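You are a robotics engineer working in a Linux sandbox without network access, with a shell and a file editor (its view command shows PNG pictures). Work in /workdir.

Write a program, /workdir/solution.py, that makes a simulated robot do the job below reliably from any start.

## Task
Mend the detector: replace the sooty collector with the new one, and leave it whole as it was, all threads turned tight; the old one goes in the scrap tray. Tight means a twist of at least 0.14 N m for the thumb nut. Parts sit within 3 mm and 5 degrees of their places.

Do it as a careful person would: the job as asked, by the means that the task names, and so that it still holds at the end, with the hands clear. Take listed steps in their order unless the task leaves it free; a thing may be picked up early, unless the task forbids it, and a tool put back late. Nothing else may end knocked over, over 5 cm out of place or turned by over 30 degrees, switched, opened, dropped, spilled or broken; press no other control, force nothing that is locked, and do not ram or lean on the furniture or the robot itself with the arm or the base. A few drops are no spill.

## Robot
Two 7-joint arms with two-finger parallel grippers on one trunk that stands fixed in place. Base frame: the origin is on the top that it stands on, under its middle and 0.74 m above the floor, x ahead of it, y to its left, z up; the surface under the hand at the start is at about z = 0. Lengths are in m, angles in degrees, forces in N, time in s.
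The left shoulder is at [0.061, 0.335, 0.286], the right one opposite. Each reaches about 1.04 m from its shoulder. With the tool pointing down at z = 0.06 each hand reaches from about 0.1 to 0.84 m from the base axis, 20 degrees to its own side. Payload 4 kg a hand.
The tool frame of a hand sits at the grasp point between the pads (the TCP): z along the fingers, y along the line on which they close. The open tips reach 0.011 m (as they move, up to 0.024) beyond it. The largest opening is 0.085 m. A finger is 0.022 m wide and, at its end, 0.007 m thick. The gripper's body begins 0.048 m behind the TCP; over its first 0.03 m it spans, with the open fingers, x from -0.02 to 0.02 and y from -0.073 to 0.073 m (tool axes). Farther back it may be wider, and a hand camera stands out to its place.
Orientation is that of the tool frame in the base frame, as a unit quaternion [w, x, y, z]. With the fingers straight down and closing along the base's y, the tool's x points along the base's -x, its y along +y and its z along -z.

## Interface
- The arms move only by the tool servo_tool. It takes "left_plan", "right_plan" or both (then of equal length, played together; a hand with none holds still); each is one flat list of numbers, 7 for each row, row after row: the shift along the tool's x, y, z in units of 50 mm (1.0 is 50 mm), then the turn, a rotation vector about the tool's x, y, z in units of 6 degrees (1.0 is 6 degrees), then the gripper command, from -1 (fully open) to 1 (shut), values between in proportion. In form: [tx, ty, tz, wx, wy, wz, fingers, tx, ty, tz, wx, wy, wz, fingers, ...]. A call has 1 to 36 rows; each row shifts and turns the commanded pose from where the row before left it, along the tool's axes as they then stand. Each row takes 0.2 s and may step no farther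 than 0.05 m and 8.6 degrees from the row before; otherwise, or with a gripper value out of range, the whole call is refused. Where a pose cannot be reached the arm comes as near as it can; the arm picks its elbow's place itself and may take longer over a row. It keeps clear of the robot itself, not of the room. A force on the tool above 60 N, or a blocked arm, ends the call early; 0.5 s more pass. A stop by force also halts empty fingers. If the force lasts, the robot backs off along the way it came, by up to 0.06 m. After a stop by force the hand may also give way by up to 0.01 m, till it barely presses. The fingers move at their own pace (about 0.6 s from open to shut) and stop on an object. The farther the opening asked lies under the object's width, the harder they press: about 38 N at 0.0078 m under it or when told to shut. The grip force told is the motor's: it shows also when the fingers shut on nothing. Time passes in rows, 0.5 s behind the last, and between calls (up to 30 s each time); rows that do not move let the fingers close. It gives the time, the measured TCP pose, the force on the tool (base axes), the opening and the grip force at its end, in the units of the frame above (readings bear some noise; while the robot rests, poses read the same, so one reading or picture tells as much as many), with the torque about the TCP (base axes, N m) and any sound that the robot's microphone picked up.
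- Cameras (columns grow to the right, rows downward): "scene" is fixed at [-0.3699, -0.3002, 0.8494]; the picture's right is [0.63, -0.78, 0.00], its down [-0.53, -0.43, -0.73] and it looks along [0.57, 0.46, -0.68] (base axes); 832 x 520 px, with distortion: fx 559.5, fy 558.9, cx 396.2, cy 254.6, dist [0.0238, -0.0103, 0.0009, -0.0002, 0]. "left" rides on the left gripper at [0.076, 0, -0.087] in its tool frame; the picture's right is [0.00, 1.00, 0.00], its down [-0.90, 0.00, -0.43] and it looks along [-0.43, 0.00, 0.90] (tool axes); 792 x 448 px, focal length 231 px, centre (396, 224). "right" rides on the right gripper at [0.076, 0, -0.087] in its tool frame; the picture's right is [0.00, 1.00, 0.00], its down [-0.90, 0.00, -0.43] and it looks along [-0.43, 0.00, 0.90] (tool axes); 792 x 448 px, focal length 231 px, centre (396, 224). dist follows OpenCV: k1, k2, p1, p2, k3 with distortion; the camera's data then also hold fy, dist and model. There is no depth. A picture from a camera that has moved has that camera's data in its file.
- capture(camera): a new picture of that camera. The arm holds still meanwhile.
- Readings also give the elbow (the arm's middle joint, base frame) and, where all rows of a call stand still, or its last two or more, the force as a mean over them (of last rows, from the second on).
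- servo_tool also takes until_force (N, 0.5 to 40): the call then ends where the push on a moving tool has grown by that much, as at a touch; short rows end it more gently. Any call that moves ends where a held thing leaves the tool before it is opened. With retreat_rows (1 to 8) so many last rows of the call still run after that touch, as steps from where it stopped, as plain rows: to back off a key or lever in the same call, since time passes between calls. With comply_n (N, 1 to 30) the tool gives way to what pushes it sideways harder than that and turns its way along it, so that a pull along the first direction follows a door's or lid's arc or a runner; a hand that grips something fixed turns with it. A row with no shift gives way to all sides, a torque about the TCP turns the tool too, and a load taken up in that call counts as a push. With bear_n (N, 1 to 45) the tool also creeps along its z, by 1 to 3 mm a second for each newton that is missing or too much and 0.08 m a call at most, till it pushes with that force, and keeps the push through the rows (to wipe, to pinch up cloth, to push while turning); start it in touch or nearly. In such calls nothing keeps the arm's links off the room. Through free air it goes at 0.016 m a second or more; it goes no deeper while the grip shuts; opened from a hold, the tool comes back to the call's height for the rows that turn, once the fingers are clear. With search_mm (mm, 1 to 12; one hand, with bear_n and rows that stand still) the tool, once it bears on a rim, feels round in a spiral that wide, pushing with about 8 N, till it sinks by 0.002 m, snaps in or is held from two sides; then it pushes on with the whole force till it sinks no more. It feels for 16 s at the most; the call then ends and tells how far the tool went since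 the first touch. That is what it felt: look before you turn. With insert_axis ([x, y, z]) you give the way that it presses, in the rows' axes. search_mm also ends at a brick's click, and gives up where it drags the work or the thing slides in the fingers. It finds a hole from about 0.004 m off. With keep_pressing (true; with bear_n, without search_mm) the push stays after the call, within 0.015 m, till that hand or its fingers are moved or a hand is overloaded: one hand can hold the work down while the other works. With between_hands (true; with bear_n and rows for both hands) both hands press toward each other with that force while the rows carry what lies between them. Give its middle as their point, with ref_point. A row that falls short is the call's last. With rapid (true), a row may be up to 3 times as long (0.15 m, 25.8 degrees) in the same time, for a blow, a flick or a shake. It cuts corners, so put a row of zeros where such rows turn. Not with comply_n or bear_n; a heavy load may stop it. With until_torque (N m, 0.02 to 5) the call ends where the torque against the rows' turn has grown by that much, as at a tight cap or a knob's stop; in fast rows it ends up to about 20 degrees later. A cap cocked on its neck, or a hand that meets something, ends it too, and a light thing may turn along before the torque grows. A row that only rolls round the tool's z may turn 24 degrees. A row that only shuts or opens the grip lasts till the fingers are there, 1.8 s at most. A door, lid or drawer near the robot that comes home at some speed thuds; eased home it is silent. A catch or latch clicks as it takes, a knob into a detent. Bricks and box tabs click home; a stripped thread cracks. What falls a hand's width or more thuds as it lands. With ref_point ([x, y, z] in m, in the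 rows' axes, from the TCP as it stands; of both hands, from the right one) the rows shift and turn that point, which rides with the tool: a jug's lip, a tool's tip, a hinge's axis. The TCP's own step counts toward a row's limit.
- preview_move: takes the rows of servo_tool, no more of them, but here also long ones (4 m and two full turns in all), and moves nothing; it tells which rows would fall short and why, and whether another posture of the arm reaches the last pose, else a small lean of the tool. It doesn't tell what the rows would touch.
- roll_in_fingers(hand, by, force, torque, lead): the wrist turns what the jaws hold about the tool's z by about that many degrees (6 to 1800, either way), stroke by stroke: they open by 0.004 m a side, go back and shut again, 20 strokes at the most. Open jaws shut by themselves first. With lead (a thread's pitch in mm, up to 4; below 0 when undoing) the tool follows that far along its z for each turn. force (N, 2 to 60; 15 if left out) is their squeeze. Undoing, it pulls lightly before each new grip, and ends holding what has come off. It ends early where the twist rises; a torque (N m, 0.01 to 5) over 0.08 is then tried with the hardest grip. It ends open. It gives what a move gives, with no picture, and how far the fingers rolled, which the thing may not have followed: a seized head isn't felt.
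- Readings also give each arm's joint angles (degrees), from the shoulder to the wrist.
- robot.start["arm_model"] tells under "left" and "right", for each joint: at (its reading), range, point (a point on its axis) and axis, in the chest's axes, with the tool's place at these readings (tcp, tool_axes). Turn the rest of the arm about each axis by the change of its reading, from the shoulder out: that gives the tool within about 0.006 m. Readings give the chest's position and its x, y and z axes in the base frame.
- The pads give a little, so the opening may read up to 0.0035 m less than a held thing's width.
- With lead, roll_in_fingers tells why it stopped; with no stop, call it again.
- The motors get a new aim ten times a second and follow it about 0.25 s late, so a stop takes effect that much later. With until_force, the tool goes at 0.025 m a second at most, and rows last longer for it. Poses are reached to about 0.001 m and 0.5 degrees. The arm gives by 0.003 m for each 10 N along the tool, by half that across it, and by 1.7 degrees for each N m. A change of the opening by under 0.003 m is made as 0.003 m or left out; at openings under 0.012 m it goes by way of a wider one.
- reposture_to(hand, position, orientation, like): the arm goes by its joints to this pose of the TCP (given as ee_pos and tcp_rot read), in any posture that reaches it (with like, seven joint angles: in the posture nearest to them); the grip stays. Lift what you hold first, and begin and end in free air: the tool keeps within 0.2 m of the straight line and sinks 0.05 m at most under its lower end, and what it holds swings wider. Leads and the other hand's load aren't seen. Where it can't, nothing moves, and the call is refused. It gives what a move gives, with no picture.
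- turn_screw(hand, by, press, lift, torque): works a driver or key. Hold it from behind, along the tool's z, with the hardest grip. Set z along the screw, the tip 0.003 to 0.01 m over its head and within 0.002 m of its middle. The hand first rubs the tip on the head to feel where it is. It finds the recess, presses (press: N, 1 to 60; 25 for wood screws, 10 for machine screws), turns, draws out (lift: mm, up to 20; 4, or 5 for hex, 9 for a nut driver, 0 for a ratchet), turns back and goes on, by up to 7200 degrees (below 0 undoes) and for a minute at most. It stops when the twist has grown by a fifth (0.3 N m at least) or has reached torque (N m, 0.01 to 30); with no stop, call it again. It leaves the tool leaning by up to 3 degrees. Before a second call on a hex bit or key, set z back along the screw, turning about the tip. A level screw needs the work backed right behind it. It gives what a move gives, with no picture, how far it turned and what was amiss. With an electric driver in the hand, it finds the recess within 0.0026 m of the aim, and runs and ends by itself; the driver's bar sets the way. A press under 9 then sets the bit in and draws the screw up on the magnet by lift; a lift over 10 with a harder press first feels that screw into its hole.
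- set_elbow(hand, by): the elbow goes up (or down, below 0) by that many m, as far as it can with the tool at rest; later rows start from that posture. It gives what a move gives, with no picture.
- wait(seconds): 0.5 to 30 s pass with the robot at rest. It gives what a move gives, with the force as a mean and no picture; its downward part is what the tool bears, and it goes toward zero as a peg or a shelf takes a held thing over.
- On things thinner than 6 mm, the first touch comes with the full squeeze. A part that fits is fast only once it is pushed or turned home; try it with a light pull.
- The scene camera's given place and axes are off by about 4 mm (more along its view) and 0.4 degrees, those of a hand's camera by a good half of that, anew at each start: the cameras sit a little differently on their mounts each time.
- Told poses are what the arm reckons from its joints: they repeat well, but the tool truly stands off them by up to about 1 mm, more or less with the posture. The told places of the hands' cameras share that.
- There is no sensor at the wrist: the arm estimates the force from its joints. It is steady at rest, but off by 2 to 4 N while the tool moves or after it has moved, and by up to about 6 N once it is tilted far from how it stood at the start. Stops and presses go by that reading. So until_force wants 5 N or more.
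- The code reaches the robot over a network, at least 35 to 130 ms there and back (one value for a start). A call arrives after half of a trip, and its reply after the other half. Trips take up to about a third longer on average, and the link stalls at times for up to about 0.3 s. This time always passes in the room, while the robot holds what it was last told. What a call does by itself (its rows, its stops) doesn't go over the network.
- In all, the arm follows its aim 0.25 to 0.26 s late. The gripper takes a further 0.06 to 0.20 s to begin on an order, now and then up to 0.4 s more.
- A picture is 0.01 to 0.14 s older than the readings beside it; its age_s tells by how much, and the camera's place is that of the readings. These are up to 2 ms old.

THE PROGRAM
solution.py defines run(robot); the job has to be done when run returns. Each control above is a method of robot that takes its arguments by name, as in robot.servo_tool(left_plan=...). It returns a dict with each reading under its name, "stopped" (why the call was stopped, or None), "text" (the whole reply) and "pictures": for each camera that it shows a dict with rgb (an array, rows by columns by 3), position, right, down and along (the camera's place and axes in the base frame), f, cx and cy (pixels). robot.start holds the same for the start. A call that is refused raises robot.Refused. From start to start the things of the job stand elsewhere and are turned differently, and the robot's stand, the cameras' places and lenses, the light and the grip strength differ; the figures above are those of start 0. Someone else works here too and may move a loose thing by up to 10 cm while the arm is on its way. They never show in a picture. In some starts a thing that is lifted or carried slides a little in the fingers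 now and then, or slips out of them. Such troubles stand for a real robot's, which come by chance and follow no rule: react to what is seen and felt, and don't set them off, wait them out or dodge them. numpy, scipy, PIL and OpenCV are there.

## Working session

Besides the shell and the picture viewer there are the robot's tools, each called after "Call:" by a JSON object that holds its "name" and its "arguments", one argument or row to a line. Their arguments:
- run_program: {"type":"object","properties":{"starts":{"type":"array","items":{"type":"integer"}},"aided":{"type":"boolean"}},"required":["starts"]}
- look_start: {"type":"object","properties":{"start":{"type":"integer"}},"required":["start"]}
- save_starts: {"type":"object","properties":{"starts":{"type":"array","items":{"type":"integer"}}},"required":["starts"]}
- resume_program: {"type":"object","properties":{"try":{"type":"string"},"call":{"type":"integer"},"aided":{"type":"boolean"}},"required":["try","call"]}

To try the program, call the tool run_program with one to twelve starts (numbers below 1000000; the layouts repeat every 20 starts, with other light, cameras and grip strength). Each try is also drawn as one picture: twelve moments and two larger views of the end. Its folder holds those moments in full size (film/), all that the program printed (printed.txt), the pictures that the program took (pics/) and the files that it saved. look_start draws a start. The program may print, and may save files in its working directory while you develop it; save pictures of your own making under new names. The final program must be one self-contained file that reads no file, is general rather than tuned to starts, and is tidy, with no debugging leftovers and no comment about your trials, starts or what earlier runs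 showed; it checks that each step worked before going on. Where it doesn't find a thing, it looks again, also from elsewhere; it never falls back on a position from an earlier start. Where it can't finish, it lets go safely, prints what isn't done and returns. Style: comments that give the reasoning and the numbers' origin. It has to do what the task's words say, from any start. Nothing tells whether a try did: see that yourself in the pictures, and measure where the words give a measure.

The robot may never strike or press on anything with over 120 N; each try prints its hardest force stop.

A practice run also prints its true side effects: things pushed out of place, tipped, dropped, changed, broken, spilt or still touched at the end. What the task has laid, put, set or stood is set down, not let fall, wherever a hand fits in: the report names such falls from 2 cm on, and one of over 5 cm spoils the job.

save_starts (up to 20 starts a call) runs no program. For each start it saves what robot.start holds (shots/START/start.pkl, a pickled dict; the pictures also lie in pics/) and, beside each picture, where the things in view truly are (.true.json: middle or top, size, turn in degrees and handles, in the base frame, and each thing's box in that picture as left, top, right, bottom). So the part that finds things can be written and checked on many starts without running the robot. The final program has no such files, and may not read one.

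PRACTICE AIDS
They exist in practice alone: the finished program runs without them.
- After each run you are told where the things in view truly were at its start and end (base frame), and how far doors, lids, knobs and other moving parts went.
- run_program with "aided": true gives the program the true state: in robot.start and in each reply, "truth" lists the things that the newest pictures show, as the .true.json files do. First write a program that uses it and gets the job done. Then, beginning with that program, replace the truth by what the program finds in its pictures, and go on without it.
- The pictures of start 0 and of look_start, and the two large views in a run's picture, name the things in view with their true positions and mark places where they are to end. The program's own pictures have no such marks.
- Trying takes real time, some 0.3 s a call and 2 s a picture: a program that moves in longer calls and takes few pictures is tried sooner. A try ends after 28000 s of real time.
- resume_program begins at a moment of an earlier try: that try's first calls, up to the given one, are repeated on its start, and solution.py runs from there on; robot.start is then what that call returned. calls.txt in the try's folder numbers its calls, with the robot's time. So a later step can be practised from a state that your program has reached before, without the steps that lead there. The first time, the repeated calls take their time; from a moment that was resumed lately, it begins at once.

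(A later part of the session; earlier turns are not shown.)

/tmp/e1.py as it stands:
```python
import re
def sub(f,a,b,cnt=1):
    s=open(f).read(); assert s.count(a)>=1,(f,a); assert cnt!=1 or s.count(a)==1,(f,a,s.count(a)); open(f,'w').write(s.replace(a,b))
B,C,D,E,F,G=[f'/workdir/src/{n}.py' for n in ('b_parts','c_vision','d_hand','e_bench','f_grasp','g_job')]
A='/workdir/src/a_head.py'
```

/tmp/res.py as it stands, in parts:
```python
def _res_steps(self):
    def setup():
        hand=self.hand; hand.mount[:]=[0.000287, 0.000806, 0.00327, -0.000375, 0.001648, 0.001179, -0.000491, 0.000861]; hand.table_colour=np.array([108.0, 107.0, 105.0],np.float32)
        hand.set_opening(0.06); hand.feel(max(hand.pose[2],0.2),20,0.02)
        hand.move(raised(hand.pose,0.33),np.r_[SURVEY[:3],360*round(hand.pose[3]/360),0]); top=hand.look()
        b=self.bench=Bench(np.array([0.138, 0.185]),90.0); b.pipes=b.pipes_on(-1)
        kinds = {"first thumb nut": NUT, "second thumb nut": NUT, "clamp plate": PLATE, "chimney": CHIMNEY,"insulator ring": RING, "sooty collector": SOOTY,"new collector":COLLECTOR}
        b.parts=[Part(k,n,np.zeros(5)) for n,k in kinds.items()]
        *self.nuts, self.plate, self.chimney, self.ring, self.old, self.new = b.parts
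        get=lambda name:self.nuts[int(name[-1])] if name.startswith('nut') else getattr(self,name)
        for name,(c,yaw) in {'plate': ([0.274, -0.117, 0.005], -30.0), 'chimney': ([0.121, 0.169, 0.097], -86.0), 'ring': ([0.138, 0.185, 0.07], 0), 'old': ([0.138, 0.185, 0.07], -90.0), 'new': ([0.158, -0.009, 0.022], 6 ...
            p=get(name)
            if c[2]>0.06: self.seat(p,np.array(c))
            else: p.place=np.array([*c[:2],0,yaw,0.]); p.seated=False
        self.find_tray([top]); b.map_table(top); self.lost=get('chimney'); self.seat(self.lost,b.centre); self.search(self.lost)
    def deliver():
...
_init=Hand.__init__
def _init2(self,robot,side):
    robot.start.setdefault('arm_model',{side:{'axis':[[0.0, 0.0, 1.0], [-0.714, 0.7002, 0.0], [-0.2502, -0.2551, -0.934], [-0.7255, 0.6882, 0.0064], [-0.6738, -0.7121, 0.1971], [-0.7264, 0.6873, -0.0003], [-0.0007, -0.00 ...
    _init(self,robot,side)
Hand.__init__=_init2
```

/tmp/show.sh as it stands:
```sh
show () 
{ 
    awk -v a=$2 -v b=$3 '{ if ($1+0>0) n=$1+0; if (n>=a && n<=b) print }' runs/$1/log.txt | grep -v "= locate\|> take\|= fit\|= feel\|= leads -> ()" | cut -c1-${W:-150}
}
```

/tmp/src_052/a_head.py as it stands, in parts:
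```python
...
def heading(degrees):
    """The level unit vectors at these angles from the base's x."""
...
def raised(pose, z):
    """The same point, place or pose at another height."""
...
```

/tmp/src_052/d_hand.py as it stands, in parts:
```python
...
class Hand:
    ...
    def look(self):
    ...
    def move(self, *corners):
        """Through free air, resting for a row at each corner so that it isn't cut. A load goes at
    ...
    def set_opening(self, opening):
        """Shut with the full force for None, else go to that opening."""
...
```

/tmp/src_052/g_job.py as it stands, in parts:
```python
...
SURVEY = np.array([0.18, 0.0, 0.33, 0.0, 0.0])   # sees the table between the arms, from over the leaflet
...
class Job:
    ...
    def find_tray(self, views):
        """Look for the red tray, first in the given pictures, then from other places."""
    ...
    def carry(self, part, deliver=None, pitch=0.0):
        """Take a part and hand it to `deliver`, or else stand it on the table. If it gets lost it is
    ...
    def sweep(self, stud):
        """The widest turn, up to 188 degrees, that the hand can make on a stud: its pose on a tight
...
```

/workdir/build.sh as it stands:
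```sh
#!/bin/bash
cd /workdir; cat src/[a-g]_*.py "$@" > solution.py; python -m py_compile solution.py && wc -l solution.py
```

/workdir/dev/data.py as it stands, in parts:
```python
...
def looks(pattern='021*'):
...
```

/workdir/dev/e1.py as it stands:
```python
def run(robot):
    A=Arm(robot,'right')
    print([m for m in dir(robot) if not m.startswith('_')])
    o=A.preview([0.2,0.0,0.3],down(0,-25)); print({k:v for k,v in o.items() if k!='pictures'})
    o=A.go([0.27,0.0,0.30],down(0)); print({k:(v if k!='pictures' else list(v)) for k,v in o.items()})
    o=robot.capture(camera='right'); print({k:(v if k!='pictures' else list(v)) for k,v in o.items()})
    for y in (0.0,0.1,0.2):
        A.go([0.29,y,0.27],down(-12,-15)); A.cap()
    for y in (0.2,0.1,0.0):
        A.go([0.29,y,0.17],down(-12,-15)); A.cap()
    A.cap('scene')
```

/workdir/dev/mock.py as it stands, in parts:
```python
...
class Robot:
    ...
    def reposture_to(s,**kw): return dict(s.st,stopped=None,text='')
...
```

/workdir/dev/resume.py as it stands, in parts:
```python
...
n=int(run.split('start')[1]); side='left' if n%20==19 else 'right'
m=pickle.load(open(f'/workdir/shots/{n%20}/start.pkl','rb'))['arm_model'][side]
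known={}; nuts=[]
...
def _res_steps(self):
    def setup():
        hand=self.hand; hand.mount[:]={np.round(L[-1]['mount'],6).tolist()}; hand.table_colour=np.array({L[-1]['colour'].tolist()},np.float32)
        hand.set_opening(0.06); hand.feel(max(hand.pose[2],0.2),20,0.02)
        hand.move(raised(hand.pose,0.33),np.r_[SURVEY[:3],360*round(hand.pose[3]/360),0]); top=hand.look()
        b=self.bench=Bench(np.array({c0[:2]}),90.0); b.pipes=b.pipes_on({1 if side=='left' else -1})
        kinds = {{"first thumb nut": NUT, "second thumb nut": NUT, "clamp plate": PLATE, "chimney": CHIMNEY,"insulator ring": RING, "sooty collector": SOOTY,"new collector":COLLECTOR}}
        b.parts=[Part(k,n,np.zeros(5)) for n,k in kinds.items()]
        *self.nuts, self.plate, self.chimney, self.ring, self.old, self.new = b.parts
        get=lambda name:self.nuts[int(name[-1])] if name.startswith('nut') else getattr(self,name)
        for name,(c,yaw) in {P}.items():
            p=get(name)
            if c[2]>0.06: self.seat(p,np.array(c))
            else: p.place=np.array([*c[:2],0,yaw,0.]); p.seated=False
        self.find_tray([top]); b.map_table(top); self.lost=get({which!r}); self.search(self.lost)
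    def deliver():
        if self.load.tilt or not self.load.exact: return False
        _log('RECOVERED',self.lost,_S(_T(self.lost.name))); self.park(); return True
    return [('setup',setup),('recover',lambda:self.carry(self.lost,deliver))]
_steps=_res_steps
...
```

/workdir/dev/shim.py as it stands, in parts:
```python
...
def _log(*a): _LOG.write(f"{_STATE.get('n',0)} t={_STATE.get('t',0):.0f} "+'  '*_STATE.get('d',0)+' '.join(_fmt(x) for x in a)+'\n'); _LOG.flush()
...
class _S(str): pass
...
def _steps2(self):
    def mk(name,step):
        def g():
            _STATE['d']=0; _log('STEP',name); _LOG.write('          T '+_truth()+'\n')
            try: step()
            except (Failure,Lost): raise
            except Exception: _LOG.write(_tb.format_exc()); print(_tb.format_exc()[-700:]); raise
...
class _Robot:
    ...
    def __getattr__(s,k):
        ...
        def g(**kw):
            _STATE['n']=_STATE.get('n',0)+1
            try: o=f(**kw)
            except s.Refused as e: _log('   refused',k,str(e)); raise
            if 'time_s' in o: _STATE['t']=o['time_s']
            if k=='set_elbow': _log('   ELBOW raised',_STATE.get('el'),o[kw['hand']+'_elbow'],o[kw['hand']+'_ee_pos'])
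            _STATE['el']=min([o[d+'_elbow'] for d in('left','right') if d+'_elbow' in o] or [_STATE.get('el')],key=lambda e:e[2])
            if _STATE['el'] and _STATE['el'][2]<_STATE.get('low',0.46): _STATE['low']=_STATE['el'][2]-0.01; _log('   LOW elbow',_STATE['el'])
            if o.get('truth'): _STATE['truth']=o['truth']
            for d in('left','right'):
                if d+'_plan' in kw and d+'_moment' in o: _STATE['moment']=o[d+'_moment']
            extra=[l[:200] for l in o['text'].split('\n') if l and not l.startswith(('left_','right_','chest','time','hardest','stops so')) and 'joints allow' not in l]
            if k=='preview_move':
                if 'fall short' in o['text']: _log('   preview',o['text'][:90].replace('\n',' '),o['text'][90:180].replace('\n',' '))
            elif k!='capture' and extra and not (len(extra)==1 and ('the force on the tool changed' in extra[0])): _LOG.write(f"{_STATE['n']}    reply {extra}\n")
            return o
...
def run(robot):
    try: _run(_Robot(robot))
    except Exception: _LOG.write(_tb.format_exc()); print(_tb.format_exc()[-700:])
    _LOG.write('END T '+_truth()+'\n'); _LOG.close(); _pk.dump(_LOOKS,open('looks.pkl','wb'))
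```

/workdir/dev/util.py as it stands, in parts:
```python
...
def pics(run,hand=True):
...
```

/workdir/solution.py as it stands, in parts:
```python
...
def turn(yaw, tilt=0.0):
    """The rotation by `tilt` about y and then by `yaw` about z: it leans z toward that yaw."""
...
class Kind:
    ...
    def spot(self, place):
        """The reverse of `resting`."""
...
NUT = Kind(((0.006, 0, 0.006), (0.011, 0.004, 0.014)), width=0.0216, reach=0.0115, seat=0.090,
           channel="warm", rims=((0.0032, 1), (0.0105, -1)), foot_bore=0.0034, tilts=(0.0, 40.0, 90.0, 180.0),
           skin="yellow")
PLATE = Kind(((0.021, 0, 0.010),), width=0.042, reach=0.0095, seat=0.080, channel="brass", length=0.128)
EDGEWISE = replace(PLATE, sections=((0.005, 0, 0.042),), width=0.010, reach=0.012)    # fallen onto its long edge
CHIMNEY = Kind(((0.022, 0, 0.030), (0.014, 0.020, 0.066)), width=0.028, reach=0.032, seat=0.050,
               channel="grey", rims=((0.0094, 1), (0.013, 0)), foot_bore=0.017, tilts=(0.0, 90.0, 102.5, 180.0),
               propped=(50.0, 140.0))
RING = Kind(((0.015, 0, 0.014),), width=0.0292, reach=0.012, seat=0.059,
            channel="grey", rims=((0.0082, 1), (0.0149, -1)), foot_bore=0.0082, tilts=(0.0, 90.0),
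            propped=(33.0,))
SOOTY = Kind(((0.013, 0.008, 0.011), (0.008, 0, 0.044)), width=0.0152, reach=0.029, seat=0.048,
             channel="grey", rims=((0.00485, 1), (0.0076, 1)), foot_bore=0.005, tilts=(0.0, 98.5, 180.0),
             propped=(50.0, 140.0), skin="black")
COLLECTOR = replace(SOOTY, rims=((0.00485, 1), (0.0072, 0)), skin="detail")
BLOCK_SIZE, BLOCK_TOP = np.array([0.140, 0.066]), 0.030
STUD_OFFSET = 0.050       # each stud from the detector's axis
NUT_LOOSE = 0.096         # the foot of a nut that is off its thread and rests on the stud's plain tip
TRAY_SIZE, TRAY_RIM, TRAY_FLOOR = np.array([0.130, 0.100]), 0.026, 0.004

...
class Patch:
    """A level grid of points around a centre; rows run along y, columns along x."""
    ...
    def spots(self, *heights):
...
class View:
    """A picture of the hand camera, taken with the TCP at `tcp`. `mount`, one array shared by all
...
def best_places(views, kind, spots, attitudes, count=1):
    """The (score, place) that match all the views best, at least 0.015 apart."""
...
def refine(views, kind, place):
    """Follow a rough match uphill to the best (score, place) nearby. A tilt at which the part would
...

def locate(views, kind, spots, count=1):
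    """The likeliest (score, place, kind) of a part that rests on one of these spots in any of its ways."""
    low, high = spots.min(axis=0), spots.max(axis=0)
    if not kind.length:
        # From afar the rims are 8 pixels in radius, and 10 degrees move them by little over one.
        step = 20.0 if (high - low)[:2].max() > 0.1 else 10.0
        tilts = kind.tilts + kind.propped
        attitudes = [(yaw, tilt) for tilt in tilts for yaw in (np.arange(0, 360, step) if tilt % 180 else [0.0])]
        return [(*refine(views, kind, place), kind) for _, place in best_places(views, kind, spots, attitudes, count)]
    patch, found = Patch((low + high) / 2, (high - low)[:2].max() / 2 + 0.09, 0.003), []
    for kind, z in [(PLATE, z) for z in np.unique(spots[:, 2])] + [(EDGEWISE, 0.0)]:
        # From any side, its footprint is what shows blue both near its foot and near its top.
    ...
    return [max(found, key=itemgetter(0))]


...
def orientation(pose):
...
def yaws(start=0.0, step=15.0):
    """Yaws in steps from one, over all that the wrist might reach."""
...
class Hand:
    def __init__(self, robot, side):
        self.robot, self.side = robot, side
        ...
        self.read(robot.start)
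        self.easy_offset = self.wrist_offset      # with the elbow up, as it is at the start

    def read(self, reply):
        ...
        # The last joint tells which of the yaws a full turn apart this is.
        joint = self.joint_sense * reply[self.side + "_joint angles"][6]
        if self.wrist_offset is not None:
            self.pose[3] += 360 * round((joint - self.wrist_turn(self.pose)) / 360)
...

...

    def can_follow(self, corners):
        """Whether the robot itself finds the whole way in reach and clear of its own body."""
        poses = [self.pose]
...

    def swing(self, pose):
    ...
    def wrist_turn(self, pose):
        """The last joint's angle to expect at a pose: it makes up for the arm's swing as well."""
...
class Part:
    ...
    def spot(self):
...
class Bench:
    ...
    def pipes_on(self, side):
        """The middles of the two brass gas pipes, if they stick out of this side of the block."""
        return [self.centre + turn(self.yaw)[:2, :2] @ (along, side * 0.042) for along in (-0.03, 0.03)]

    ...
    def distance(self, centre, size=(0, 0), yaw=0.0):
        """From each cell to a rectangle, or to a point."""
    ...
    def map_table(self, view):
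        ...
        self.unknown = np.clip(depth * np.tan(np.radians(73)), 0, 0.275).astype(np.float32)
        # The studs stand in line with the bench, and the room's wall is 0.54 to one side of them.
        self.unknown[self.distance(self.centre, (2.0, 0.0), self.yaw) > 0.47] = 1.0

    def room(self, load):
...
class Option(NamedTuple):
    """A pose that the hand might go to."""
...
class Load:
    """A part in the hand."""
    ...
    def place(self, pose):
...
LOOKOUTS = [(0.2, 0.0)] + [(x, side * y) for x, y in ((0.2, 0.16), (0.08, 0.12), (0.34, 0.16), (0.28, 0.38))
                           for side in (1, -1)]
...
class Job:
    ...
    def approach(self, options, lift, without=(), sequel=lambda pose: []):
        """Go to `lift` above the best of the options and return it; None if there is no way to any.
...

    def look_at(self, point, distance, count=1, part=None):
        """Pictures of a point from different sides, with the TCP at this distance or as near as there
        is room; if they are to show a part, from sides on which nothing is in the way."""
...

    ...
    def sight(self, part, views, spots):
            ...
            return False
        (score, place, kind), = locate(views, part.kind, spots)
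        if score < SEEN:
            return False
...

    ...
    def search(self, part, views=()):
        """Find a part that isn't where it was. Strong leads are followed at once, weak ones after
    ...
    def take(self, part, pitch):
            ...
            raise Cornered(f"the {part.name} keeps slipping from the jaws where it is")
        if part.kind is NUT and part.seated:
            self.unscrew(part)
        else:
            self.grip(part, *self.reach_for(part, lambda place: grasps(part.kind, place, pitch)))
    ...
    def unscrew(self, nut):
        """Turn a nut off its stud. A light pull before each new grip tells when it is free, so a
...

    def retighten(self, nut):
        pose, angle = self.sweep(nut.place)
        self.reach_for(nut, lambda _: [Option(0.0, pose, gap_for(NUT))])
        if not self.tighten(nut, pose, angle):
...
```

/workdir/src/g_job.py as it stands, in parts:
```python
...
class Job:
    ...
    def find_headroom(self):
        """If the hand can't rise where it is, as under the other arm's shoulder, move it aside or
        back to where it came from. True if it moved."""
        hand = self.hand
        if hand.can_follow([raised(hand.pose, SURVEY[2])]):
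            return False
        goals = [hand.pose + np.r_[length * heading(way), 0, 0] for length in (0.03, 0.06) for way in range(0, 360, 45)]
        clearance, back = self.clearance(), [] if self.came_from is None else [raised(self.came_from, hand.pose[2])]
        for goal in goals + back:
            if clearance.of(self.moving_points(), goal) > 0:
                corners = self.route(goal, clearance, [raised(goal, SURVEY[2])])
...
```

View /tmp/a.png

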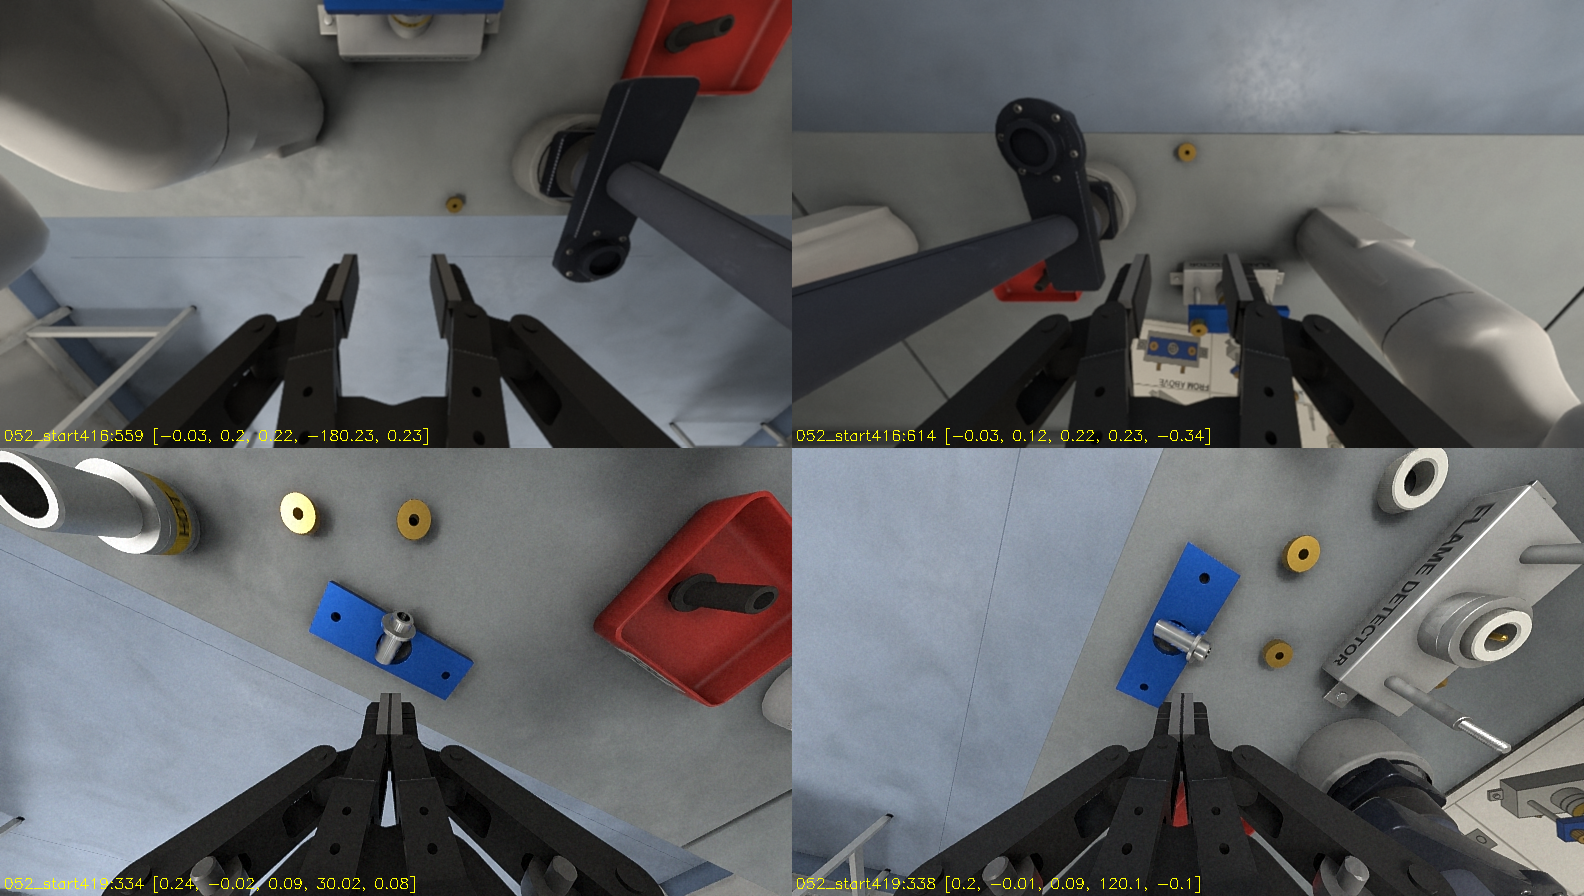

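```bash
cd /workdir; cat > /tmp/e2.py <<'EOF'
exec(open('/tmp/e1.py').read())
sub(E,"""        # The studs stand in line with the bench, and the room's wall is 0.54 to one side of them.
        self.unknown[self.distance(self.centre, (2.0, 0.0), self.yaw) > 0.47] = 1.0
""","""        # The pipes point to the room's wall, 0.54 away. On the other side the table merely ends.
        behind = (self.patch.xy - self.centre) @ np.mean(self.pipes - self.centre, axis=0) / PIPE_OFFSET
        self.unknown[behind > 0.47] = 1.0
        self.unknown[behind < -0.01] = 0.0
""")
sub(E,"(along, side * 0.042)","(along, side * PIPE_OFFSET)")
sub(B,"""STUD_OFFSET = 0.050       # each stud from the detector's axis
""","""STUD_OFFSET = 0.050       # each stud from the detector's axis
PIPE_OFFSET = 0.042       # the middle of each gas pipe from the line of the studs
""")
sub(C,"""def locate(views, kind, spots, count=1):
    \"\"\"The likeliest (score, place, kind) of a part that rests on one of these spots in any of its ways.\"\"\"
""","""def locate(views, kind, spots, count=1, guess=None):
    \"\"\"The likeliest (score, place, kind) of a part that rests on one of these spots in any of its ways,
    or about as guessed by (yaw, tilt).\"\"\"
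""")
sub(C,"""        return [(*refine(views, kind, place), kind) for _, place in best_places(views, kind, spots, attitudes, count)]
""","""        rough = best_places(views, kind, spots, attitudes, count)
        if guess is not None and guess[1] not in kind.tilts:
            rough += best_places(views, kind, spots, [guess])
        return [(*refine(views, kind, place), kind) for _, place in rough]
""")
sub(G,"""        (score, place, kind), = locate(views, part.kind, spots)
""","""        score, place, kind = max(locate(views, part.kind, spots, guess=part.place[3:]), key=itemgetter(0))
""")
sub(D,"""        self.easy_offset = self.wrist_offset      # with the elbow up, as it is at the start
""","""        self.easy_joints, self.easy_offset = self.joints, self.wrist_offset      # elbow up, as at the start
""")
sub(D,"""        joint = self.joint_sense * reply[self.side + "_joint angles"][6]
""","""        self.joints = reply[self.side + "_joint angles"]
        joint = self.joint_sense * self.joints[6]
""")
sub(D,"""    def can_follow(self, corners):
""","""    def regain_posture(self):
        \"\"\"Go by the joints to the easy posture, with the TCP where it is and the last joint at its middle.\"\"\"
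        pose = np.r_[self.pose[:3], self.swing(self.pose) - self.easy_offset, 0.0]
        x, y, z, w = Rotation.from_matrix(orientation(pose)).as_quat().tolist()
        with suppress(self.robot.Refused):
            reply = self.robot.reposture_to(hand=self.side, position=pose[:3].tolist(), orientation=[w, x, y, z],
                                            like=[*self.easy_joints[:6], 0.0])
            self.wrist_offset = self.easy_offset
            self.read(reply)

    def can_follow(self, corners):
""")
sub(G,"""    def look_at(self, point, distance, count=1, part=None):
""","""    def unflip(self):
        \"\"\"Leaning may leave the wrist bent the other way, where its joints soon reach their ends.
        It is turned back where the hand, which may sink by 0.05 and tilt, still clears the leaflet.\"\"\"
        hand = self.hand
        if hand.joints[5] * hand.easy_joints[5] < 0:
            poses = [np.array([*LOOKOUTS[0], 0.42, yaw, 0.0]) for yaw in yaws(0, 45)]
            if self.approach([Option(abs(hand.wrist_turn(pose)) / 30, pose) for pose in poses], 0.0):
                hand.regain_posture()

    def look_at(self, point, distance, count=1, part=None):
""")
sub(G,"""        if part.kind is NUT and part.seated:
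            self.unscrew(part)
""","""        self.unflip()
        if part.kind is NUT and part.seated:
            self.unscrew(part)
""")
sub(G,"""    def retighten(self, nut):
        pose""","""    def retighten(self, nut):
        self.unflip()
        pose""")
s=open('dev/shim.py').read()
s=s.replace("            if o.get('truth'):","""            for d in('left','right'):
                if d+'_joint angles' in o and (o[d+'_joint angles'][5]<0)!=_STATE.get('flip'+d,False):
                    _STATE['flip'+d]=o[d+'_joint angles'][5]<0; _log('   FLIP',d,_S(str(o[d+'_joint angles'])),o[d+'_ee_pos'])
            if k=='reposture_to': _log('   REPOSTURE',_S(str(o[kw['hand']+'_joint angles'])),o[kw['hand']+'_ee_pos'])
            if o.get('truth'):""")
# job state for resuming
s+='''

import zlib as _zl, base64 as _b64
_KINDS=dict(NUT=NUT,PLATE=PLATE,EDGEWISE=EDGEWISE,CHIMNEY=CHIMNEY,RING=RING,SOOTY=SOOTY,COLLECTOR=COLLECTOR)
def _save(job,tag):
    if job.bench is None or not hasattr(job,'new') or job.new not in job.bench.parts: return
    b=job.bench; kn=lambda k:[n for n,v in _KINDS.items() if v is k][0]
    st=dict(bench={k:v for k,v in vars(b).items() if k not in('patch','parts')},parts=[dict(vars(p),kind=kn(p.kind)) for p in b.parts],
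            hand={k:v for k,v in vars(job.hand).items() if k!='robot'},side=job.side,idle=job.idle,step=_STATE.get('step'),tag=tag,
            load=job.load and dict(vars(job.load),part=b.parts.index(job.load.part)))
    _SAVED[_STATE.get('n',0)]=_zl.compress(_pk.dumps(st))
_SAVED={}
def _saving(name):
    f=getattr(Job,name)
    def g(self,part,*a,**k):
        _save(self,(name,part.name)); return f(self,part,*a,**k)
    setattr(Job,name,g)
for _n in('take','search'): _saving(_n)
'''
s=s.replace("_STATE['d']=0; _log('STEP',name)","_STATE['d']=0; _STATE['step']=name; _save(self,('step',name)); _log('STEP',name)")
s=s.replace("_pk.dump(_LOOKS,open('looks.pkl','wb'))","_pk.dump(_LOOKS,open('looks.pkl','wb')); _pk.dump(_SAVED,open('states.pkl','wb'))")
open('dev/shim.py','w').write(s)
open('dev/again.py','w').write('''# again.py RUN CALL [last step]  -> /tmp/res.py : restores the job's saved state at that call and goes on from there
import sys,pickle,zlib,base64
run,call=sys.argv[1],int(sys.argv[2]); S=pickle.load(open(f'/workdir/runs/{run}/states.pkl','rb'))
if call not in S: print({n:pickle.loads(zlib.decompress(s))['tag'] for n,s in S.items() if abs(n-call)<150}); sys.exit()
count=int(sys.argv[3]) if len(sys.argv)>3 else 99
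open('/tmp/res.py','w').write(f"""
_ST=_pk.loads(_zl.decompress(_b64.b64decode({base64.b64encode(S[call])!r})))
_STATE['n']={call}
def _job_init(self,robot):
    self.robot=robot; self.side,self.idle=_ST['side'],_ST['idle']; self.load=self.came_from=None; self.bumps=0
    h=self.hand=Hand.__new__(Hand); vars(h).update(_ST['hand']); h.robot=robot
    b=self.bench=Bench(_ST['bench']['centre'],_ST['bench']['yaw']); vars(b).update(_ST['bench'])
    b.parts=[Part(**dict(p,kind=_KINDS[p['kind']])) for p in _ST['parts']]
    *self.nuts, self.plate, self.chimney, self.ring, self.old, self.new = b.parts
    if _ST['load']: self.load=Load(**dict(_ST['load'],part=b.parts[_ST['load']['part']]))
Job.__init__=_job_init
_all_steps=_steps
def _steps(self):
    L=_all_steps(self); i=[n for n,_ in L].index(_ST['step']); L=L[i:i+{count}]
    if _ST['tag'][0]=='search':
        L.insert(0,('search',lambda:self.search([p for p in self.bench.parts if p.name==_ST['tag'][1]][0])))
    return L
""")
print(pickle.loads(zlib.decompress(S[call]))['tag'])
''')
EOF
python /tmp/e2.py && ./build.sh && awk 'length>120' solution.py; cat > /tmp/perch.py <<'EOF'
import sys,pickle,glob,time; sys.path.insert(0,'/workdir/dev')
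from util import *
src=''.join(open(f).read() for f in sorted(glob.glob('/workdir/src/[a-g]_*.py'))); exec(src)
run='052_start419'; L=pickle.load(open(f'/workdir/runs/{run}/looks.pkl','rb')); P=pics(run)
idx=[i for i,l in enumerate(L) if 331<=l['n']<=338]
views=[View(P[i],L[i]['pose'][:3],L[i]['mount'],L[i]['colour']) for i in idx]
lead=np.array([0.1942,-0.0333,0.0248,3.3,113.4]); spot=COLLECTOR.spot(lead); print(spot)
for zs in ((0,0.01),(0,0.0033,0.0066,0.01)):
    r=locate(views,COLLECTOR,Patch(spot,0.025,0.001).spots(*zs),1,lead[3:])
    for s,p,k in r: print(round(s,3),p.round(4).tolist(),(p[:3]+0.022*turn(*p[3:])[:,2]).round(3))
EOF
python /tmp/perch.py
```

```text
1962 solution.py
[ 2.14357122e-01 -3.21377477e-02 -1.65441934e-05]
0.289 [0.2318, -0.0273, 0.0161, 193.0, 50.0] [ 0.215 -0.031  0.03 ]
0.384 [0.1943, -0.0334, 0.0248, 6.3, 113.4] [ 0.214 -0.031  0.016]
0.268 [0.2347, -0.028, 0.0133, -176.4415, 56.6943] [ 0.216 -0.029  0.025]
0.384 [0.1943, -0.0334, 0.0248, 6.3, 113.4] [ 0.214 -0.031  0.016]
```

```bash
cd /workdir; python - <<'EOF'
s=open('dev/resume.py').read()
s=s.replace("m=pickle.load(open(f'/workdir/shots/{n%20}/start.pkl','rb'))['arm_model'][side]","st0=pickle.load(open(f'/workdir/shots/{n%20}/start.pkl','rb')); m=st0['arm_model'][side]; st0={k:v for k,v in st0.items() if k.startswith(side)}")
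s=s.replace("""    _init(self,robot,side)
""","""    _init(self,robot,side); self.wrist_offset=None; self.read({st0!r}); self.easy_joints,self.easy_offset=self.joints,self.wrist_offset; self.read(robot.start)
""")
open('dev/resume.py','w').write(s)
EOF
python dev/resume.py 052_start307 563 nut0; python - <<'EOF'
s=open('/tmp/res.py').read()
s=s.replace("return [('setup',setup),('recover',lambda:self.carry(self.lost,deliver))]","return [('setup',setup),('recover',lambda:self.carry(self.lost,deliver)),('sweep',lambda:[self.sweep(s) for s in self.bench.studs])]")
open('/tmp/res.py','w').write(s)
EOF
./build.sh dev/shim.py /tmp/res.py
```

```text
{'plate': ([0.139, 0.134, 0.085], 90.0), 'chimney': ([0.138, 0.135, 0.083], -90.0), 'ring': ([0.138, 0.135, 0.066], -135.0), 'old': ([0.118, -0.136, 0.026], -29.0), 'new': ([0.138, 0.135, 0.07], 125.0), 'nut0': ([0.222, 0.264, 0.007], 0), 'nut1': ([0.138, 0.085, 0.097], 0)}
2112 solution.py
```

Call:
{"name": "resume_program", "arguments": {
  "try": "052_start307",
  "call": 563,
  "aided": true
}}

```text
start 307: the program ran to its end; ended at 1077 s after 1005 calls; force stops 0; side effects: none; picture: runs/054_start307/film.png
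truly, at the start (base frame, m): new collector middle [0.017, 0.235, 0.022], turned -124.0 degrees; detector chimney middle [0.138, 0.135, 0.083], turned -90.0 degrees; clamp plate middle [0.138, 0.135, 0.085], turned -90.0 degrees; thumb nut middle [0.138, 0.185, 0.097], turned -90.0 degrees; thumb nut middle [0.138, 0.085, 0.097], turned -90.0 degrees; leaflet middle [0.372, 0.019, 0.133], turned -84.0 degrees; scrap tray middle [0.118, -0.165, 0.013], turned -90.0 degrees
truly, at the end (base frame, m): detector chimney middle [0.138, 0.135, 0.083], turned -90.0 degrees; clamp plate middle [0.139, 0.134, 0.085], turned 90.0 degrees; thumb nut middle [0.221, 0.263, 0.007], turned -26.0 degrees; thumb nut middle [0.138, 0.085, 0.097], turned -142.0 degrees; sooty collector middle [0.118, -0.136, 0.026], turned -29.0 degrees; scrap tray top [0.118, -0.165, 0.004], turned -90.0 degrees; leaflet middle [0.372, 0.019, 0.133], turned -84.0 degrees
Stopped while setup: could not find the scrap tray.
Not done: setup; recover; sweep.
```

```bash
cd /workdir; . /tmp/show.sh; W=190 show 054_start307 0 200 | grep -v "leads" | head -60
```

```text
0 t=0 STEP setup
          T 
1 t=986    LOW elbow (0.345 -0.024 0.333)
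1 t=986    FLIP right [48.7, 84.5, -90.3, 64.3, -95.0, -92.7, 172.0] (0.221 0.264 0.044)
3    reply ['right hand out of reach, approached as far as the arm can: row 1 (row 1: joint 6, 7 at its end (1 is at the shoulder); short by 0.033 m and 0.0 degrees)']
6 t=996    preview right hand would fall short: row 1, 2 (row 1: joint 6, 7 at its end (1 is at the shoulder) ; short by 0.021 m and 0.0 degrees; another posture of the arm reaches the last 
7 t=996    preview right hand would fall short: row 1, 2 (row 1: joint 6, 7 at its end (1 is at the shoulder) ; short by 0.044 m and 0.0 degrees; another posture of the arm reaches the last 
8 t=996    preview right hand would fall short: row 1, 2 (row 1: joint 6, 7 at its end (1 is at the shoulder) ; short by 0.021 m and 0.0 degrees; another posture of the arm reaches the last 
9 t=996    preview right hand would fall short: row 1, 2 (row 1: joint 6, 7 at its end (1 is at the shoulder) ; short by 0.044 m and 0.0 degrees; another posture of the arm reaches the last 
10 t=996    preview right hand would fall short: row 1, 2 (row 1: joint 6, 7 at its end (1 is at the shoulder) ; short by 0.021 m and 0.0 degrees; another posture of the arm reaches the last
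11 t=996    preview right hand would fall short: row 1, 2, 3 (row 1: joint 6, 7 at its end (1 is at the should er); short by 0.044 m and 0.0 degrees; another posture of the arm reaches the l
12 t=996    preview right hand would fall short: row 1, 2 (row 1: joint 6, 7 at its end (1 is at the shoulder) ; short by 0.021 m and 0.0 degrees; another posture of the arm reaches the last
13 t=996    preview right hand would fall short: row 1, 2 (row 1: joint 6, 7 at its end (1 is at the shoulder) ; short by 0.044 m and 0.0 degrees; another posture of the arm reaches the last
14 t=996    preview right hand would fall short: row 1, 2 (row 1: joint 6, 7 at its end (1 is at the shoulder) ; short by 0.037 m and 0.0 degrees; another posture of the arm reaches the last
15 t=996    preview right hand would fall short: row 1, 2 (row 1: joint 6, 7 at its end (1 is at the shoulder) ; short by 0.044 m and 0.0 degrees; another posture of the arm reaches the last
16 t=996    preview right hand would fall short: row 1, 2 (row 1: joint 6, 7 at its end (1 is at the shoulder) ; short by 0.037 m and 0.0 degrees; another posture of the arm reaches the last
17 t=996    preview right hand would fall short: row 1, 2 (row 1: joint 6, 7 at its end (1 is at the shoulder) ; short by 0.044 m and 0.0 degrees; another posture of the arm reaches the last
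18 t=996    preview right hand would fall short: row 1 (row 1: joint 6, 7 at its end (1 is at the shoulder); s hort by 0.059 m and 0.0 degrees; another posture of the arm reaches the last po
19 t=996    preview right hand would fall short: row 1, 2 (row 1: joint 6, 7 at its end (1 is at the shoulder) ; short by 0.044 m and 0.0 degrees; another posture of the arm reaches the last
20 t=996    preview right hand would fall short: row 1, 2 (row 1: joint 6, 7 at its end (1 is at the shoulder) ; short by 0.037 m and 0.0 degrees; another posture of the arm reaches the last
21 t=996    preview right hand would fall short: row 1, 2, 3 (row 1: joint 6, 7 at its end (1 is at the should er); short by 0.044 m and 0.0 degrees; another posture of the arm reaches the l
22 t=996    preview right hand would fall short: row 1 (row 1: joint 6, 7 at its end (1 is at the shoulder); s hort by 0.059 m and 0.0 degrees; another posture of the arm reaches the last po
23 t=996    preview right hand would fall short: row 1, 2 (row 1: joint 6, 7 at its end (1 is at the shoulder) ; short by 0.044 m and 0.0 degrees; another posture of the arm reaches the last
24 t=996    preview right hand would fall short: row 1, 2 (row 1: joint 6, 7 at its end (1 is at the shoulder) ; short by 0.037 m and 0.0 degrees; another posture of the arm reaches the last
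25 t=996    preview right hand would fall short: row 1, 2 (row 1: joint 6, 7 at its end (1 is at the shoulder) ; short by 0.044 m and 0.0 degrees; another posture of the arm reaches the last
26 t=996    preview right hand would fall short: row 1 (row 1: joint 6, 7 at its end (1 is at the shoulder); s hort by 0.059 m and 0.0 degrees; another posture of the arm reaches the last po
27 t=996    preview right hand would fall short: row 1, 2, 3 (row 1: joint 6, 7 at its end (1 is at the should er); short by 0.044 m and 0.0 degrees; another posture of the arm reaches the l
28 t=996    preview right hand would fall short: row 1, 2 (row 1: joint 6, 7 at its end (1 is at the shoulder) ; short by 0.021 m and 0.0 degrees; another posture of the arm reaches the last
29 t=996    preview right hand would fall short: row 1, 2, 3 (row 1: joint 6, 7 at its end (1 is at the should er); short by 0.044 m and 0.0 degrees; another posture of the arm reaches the l
30 t=996    preview right hand would fall short: row 1 (row 1: joint 6, 7 at its end (1 is at the shoulder); s hort by 0.059 m and 0.0 degrees; another posture of the arm reaches the last po
31 t=996    preview right hand would fall short: row 1, 2, 3 (row 1: joint 6, 7 at its end (1 is at the should er); short by 0.044 m and 0.0 degrees; another posture of the arm reaches the l
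32 t=996    preview right hand would fall short: row 1, 2 (row 1: joint 6, 7 at its end (1 is at the shoulder) ; short by 0.056 m and 0.0 degrees; another posture of the arm reaches the last
33 t=996    preview right hand would fall short: row 1, 2 (row 1: joint 6, 7 at its end (1 is at the shoulder) ; short by 0.044 m and 0.0 degrees; another posture of the arm reaches the last
34 t=996    preview right hand would fall short: row 1, 2, 3 (row 1: joint 6, 7 at its end (1 is at the should er); short by 0.056 m and 0.0 degrees; another posture of the arm reaches the l
35 t=996    preview right hand would fall short: row 1, 2 (row 1: joint 6, 7 at its end (1 is at the shoulder) ; short by 0.044 m and 0.0 degrees; another posture of the arm reaches the last
36 t=996    preview right hand would fall short: row 1 (row 1: joint 6, 7 at its end (1 is at the shoulder); s hort by 0.044 m and 0.0 degrees; another posture of the arm reaches the last po
37 t=996    preview right hand would fall short: row 1, 2 (row 1: joint 6, 7 at its end (1 is at the shoulder) ; short by 0.044 m and 0.0 degrees; another posture of the arm reaches the last
38 t=996    preview right hand would fall short: row 1, 2 (row 1: joint 6, 7 at its end (1 is at the shoulder) ; short by 0.036 m and 0.0 degrees; another posture of the arm reaches the last
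39 t=996    preview right hand would fall short: row 1, 2 (row 1: joint 6, 7 at its end (1 is at the shoulder) ; short by 0.044 m and 0.0 degrees; another posture of the arm reaches the last
40 t=996    preview right hand would fall short: row 1, 2, 3 (row 1: joint 6, 7 at its end (1 is at the should er); short by 0.056 m and 0.0 degrees; another posture of the arm reaches the l
41 t=996    preview right hand would fall short: row 1, 2, 3 (row 1: joint 6, 7 at its end (1 is at the should er); short by 0.044 m and 0.0 degrees; another posture of the arm reaches the l
42 t=996    preview right hand would fall short: row 1 (row 1: joint 6, 7 at its end (1 is at the shoulder); s hort by 0.059 m and 0.0 degrees; another posture of the arm reaches the last po
43 t=996    preview right hand would fall short: row 1, 2, 3 (row 1: joint 6, 7 at its end (1 is at the should er); short by 0.044 m and 0.0 degrees; another posture of the arm reaches the l
44 t=996    preview right hand would fall short: row 1, 2 (row 1: joint 6, 7 at its end (1 is at the shoulder) ; short by 0.036 m and 0.0 degrees; another posture of the arm reaches the last
45 t=996    preview right hand would fall short: row 1, 2 (row 1: joint 6, 7 at its end (1 is at the shoulder) ; short by 0.044 m and 0.0 degrees; another posture of the arm reaches the last
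46 t=996    preview right hand would fall short: row 1, 2, 3 (row 1: joint 6, 7 at its end (1 is at the should er); short by 0.056 m and 0.0 degrees; another posture of the arm reaches the l
47 t=996    preview right hand would fall short: row 1, 2 (row 1: joint 6, 7 at its end (1 is at the shoulder) ; short by 0.044 m and 0.0 degrees; another posture of the arm reaches the last
48 t=996    preview right hand would fall short: row 1 (row 1: joint 6, 7 at its end (1 is at the shoulder); s hort by 0.038 m and 0.0 degrees; another posture of the arm reaches the last po
49 t=996    preview right hand would fall short: row 1, 2, 3, 4, 5, 6 (row 1: joint 6, 7 at its end (1 is at t he shoulder); short by 0.044 m and 0.0 degrees; another posture of the arm reac
50 t=996    preview right hand would fall short: row 1, 2 (row 1: joint 6, 7 at its end (1 is at the shoulder) ; short by 0.036 m and 0.0 degrees; another posture of the arm reaches the last
51 t=996    preview right hand would fall short: row 1, 2, 3 (row 1: joint 6, 7 at its end (1 is at the should er); short by 0.044 m and 0.0 degrees; another posture of the arm reaches the l
52 t=996    preview right hand would fall short: row 1, 2 (row 1: joint 6, 7 at its end (1 is at the shoulder) ; short by 0.037 m and 0.0 degrees; another posture of the arm reaches the last
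53 t=996    preview right hand would fall short: row 1, 2, 3 (row 1: joint 6, 7 at its end (1 is at the should er); short by 0.044 m and 0.0 degrees; another posture of the arm reaches the l
54 t=996    preview right hand would fall short: row 1 (row 1: joint 6, 7 at its end (1 is at the shoulder); s hort by 0.038 m and 0.0 degrees; another posture of the arm reaches the last po
55 t=996    preview right hand would fall short: row 1, 2, 3 (row 1: joint 6, 7 at its end (1 is at the should er); short by 0.044 m and 0.0 degrees; another posture of the arm reaches the l
56 t=996    preview right hand would fall short: row 1, 2 (row 1: joint 6, 7 at its end (1 is at the shoulder) ; short by 0.036 m and 0.0 degrees; another posture of the arm reaches the last
57 t=996    preview right hand would fall short: row 1, 2, 3 (row 1: joint 6, 7 at its end (1 is at the should er); short by 0.044 m and 0.0 degrees; another posture of the arm reaches the l
58 t=996    preview right hand would fall short: row 1 (row 1: joint 6, 7 at its end (1 is at the shoulder); s hort by 0.038 m and 0.0 degrees; another posture of the arm reaches the last po
59 t=996    preview right hand would fall short: row 1, 2, 3 (row 1: joint 6, 7 at its end (1 is at the should er); short by 0.044 m and 0.0 degrees; another posture of the arm reaches the l
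60 t=996    preview right hand would fall short: row 1 (row 1: joint 6, 7 at its end (1 is at the shoulder); s hort by 0.038 m and 0.0 degrees; another posture of the arm reaches the last po
```

```bash
cd /workdir; cat > /tmp/e2.py <<'EOF'
exec(open('/tmp/e1.py').read())
sub(G,"""        \"\"\"If the hand can't rise where it is, as under the other arm's shoulder, move it aside or
        back to where it came from. True if it moved.\"\"\"
""","""        \"\"\"If the hand can't rise where it is, under the other arm's shoulder or with the wrist wound up,
        unwind it, move it aside or take it back to where it came from. True if it moved.\"\"\"
""")
sub(G,"""        goals = [hand.pose + np.r_[length * heading(way), 0, 0] for length in (0.03, 0.06) for way in range(0, 360, 45)]
        clearance, back = self.clearance(), [] if self.came_from is None else [raised(self.came_from, hand.pose[2])]
        for goal in goals + back:
""","""        goals = [hand.pose - [0, 0, 0, np.copysign(angle, hand.wrist_turn(hand.pose)), 0] for angle in (45, 90)]
        goals += [hand.pose + np.r_[far * heading(way), 0, 0] for far in (0.03, 0.06) for way in range(0, 360, 45)]
        goals += [] if self.came_from is None else [raised(self.came_from, hand.pose[2])]
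        clearance = self.clearance()
        for goal in goals:
""")
s=open('/tmp/res.py').read()
a=s.index("        hand.set_opening(0.06)"); b=s.index("        b=self.bench")
s=s[:a]+s[b:]
s=s.replace("        self.find_tray([top])","        hand.set_opening(0.06); self.came_from=hand.pose; self.unflip(); hand.move(raised(hand.pose,0.33),SURVEY); top=hand.look()\n        self.find_tray([top])")
open('/tmp/res.py','w').write(s)
EOF
python /tmp/e2.py; ./build.sh dev/shim.py /tmp/res.py
```

```text
2113 solution.py
```

Call:
{"name": "resume_program", "arguments": {
  "try": "052_start307",
  "call": 563,
  "aided": true
}}

```text
start 307: the program ran to its end; ended at 1094 s after 59 calls; force stops 0; side effects: none; picture: runs/055_start307/film.png
truly, at the start (base frame, m): new collector middle [0.017, 0.235, 0.022], turned -124.0 degrees; detector chimney middle [0.138, 0.135, 0.083], turned -90.0 degrees; clamp plate middle [0.138, 0.135, 0.085], turned -90.0 degrees; thumb nut middle [0.138, 0.185, 0.097], turned -90.0 degrees; thumb nut middle [0.138, 0.085, 0.097], turned -90.0 degrees; leaflet middle [0.372, 0.019, 0.133], turned -84.0 degrees; scrap tray middle [0.118, -0.165, 0.013], turned -90.0 degrees
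truly, at the end (base frame, m): detector chimney middle [0.138, 0.135, 0.083], turned -90.0 degrees; clamp plate middle [0.139, 0.134, 0.085], turned 90.0 degrees; thumb nut middle [0.014, 0.152, 0.007], turned -24.0 degrees; thumb nut middle [0.138, 0.085, 0.097], turned -142.0 degrees; sooty collector middle [0.118, -0.136, 0.026], turned -29.0 degrees; scrap tray top [0.118, -0.165, 0.004], turned -90.0 degrees; leaflet middle [0.372, 0.019, 0.133], turned -84.0 degrees; scrap tray middle [0.118, -0.165, 0.013], turned -90.0 degrees
The collector is replaced, both nuts are tight and the old collector is in the tray.
```

```bash
cd /workdir; . /tmp/show.sh; grep -c preview runs/055_start307/log.txt; W=170 show 055_start307 0 2000 | grep -v "leads\|preview" | head -40
```

```text
13
0 t=0 STEP setup
          T 
1 t=986    LOW elbow (0.345 -0.024 0.333)
1 t=986    FLIP right [48.7, 84.5, -90.3, 64.3, -95.0, -92.7, 172.0] (0.221 0.264 0.044)
20 t=1002 = approach -> O(1.0 [0.2000 0.0000 0.4200 -225.0 0.0] t0 g0) 
20 t=1002 = approach -> O(1.0 [0.2000 0.0000 0.4200 -225.0 0.0] t0 g0) cpu4
21 t=1017    FLIP right [48.4, 7.2, -21.8, 78.5, 2.7, 94.6, -2.9] (0.200 0.001 0.420)
21 t=1017    REPOSTURE [48.4, 7.2, -21.8, 78.5, 2.7, 94.6, -2.9] (0.200 0.001 0.420)
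24 t=1023 = find_tray -> None ([0.1170 -0.1620] 88.000) 
24 t=1023 > search first thumb nut
26 t=1029   = approach -> O(0.0 [0.2470 0.2640 0.2200 0.0 0.0] t0 g0) 
28 t=1030   > confirm first thumb nut [0.2218 0.2637 0.0000 0.0 0.0]
30 t=1043     = approach -> O(0.0 [0.2001 0.2512 0.0740 -150.0 0.0] t0 g0) 
34 t=1049     = approach -> O(0.0 [0.2343 0.2421 0.0740 -60.0 0.0] t0 g0) 
36 t=1050     = sight -> True first thumb nut [0.2211 0.2635 -0.0000 0.0 0.0] 
          T thumb[0.221, 0.263, 0.007]y-25.0t0 thumb[0.138, 0.085, 0.097]y-142.0t0 cpu3
36 t=1050   < confirm -> (True (V V)) 
36 t=1050 STEP recover
          T detec[0.138, 0.135, 0.083]y-90.0t0 clamp[0.139, 0.134, 0.085]y90.0t1 thumb[0.221, 0.263, 0.007]y-25.0t0 thumb[0.138, 0.085, 0.097]y-142.0t0 sooty[0.118, -0.13
36 t=1050 > carry first thumb nut f
39 t=1059     = approach -> O(0.0 [0.2211 0.2635 0.0265 0.0 0.0] t0 g40) 
41 t=1060     = sight -> True first thumb nut [0.2213 0.2633 -0.0000 0.0 0.0] 
          T thumb[0.221, 0.263, 0.007]y-25.0t0 thumb[0.138, 0.085, 0.097]y-142.0t0 
45 t=1066     = reach_for -> (O(0.0 [0.2213 0.2633 0.0265 0.0 0.0] t0 g40) True) first thumb nut [0.2213 0.2633 -0.0000 0.0 0.0] cpu3
47 t=1068     = grip -> None 21.500 [-0.0000 0.0000 0.0260] 0.000 0.000 True 
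48 t=1070   RECOVERED first thumb nut 
          T thumb[0.221, 0.264, 0.023]y-25.0t0 thumb[0.138, 0.085, 0.097]y-142.0t0
48 t=1070   > park
50 t=1080     = approach -> O(0.5 [0.0140 0.1520 0.0260 0.0 0.0] t0 g40) 
53 t=1084     = set_down [0.0140 0.1520 0.0260 0.0 0.0] -> None [0.0141 0.1517 0.0761 -0.3 0.0] 
53 t=1084 STEP sweep
          T detec[0.138, 0.135, 0.083]y-90.0t0 clamp[0.139, 0.134, 0.085]y90.0t1 thumb[0.014, 0.152, 0.007]y-24.0t0 thumb[0.138, 0.085, 0.097]y-142.0t0 sooty[0.118, -0.13
53 t=1084 > sweep [0.1380 0.0850]
55 t=1084 < sweep -> ([0.1380 0.0850 0.1165 16.6 0.0] 188.000) 
55 t=1084 > sweep [0.1380 0.1850]
57 t=1084 < sweep -> ([0.1380 0.1850 0.1165 18.5 0.0] 188.000) 
57 t=1084 > withdraw
END T detec[0.138, 0.135, 0.083]y-90.0t0 clamp[0.139, 0.134, 0.085]y90.0t1 thumb[0.014, 0.152, 0.007]y-24.0t0 thumb[0.138, 0.085, 0.097]y-142.0t0 sooty[0.118, -0.136, 0.0
```

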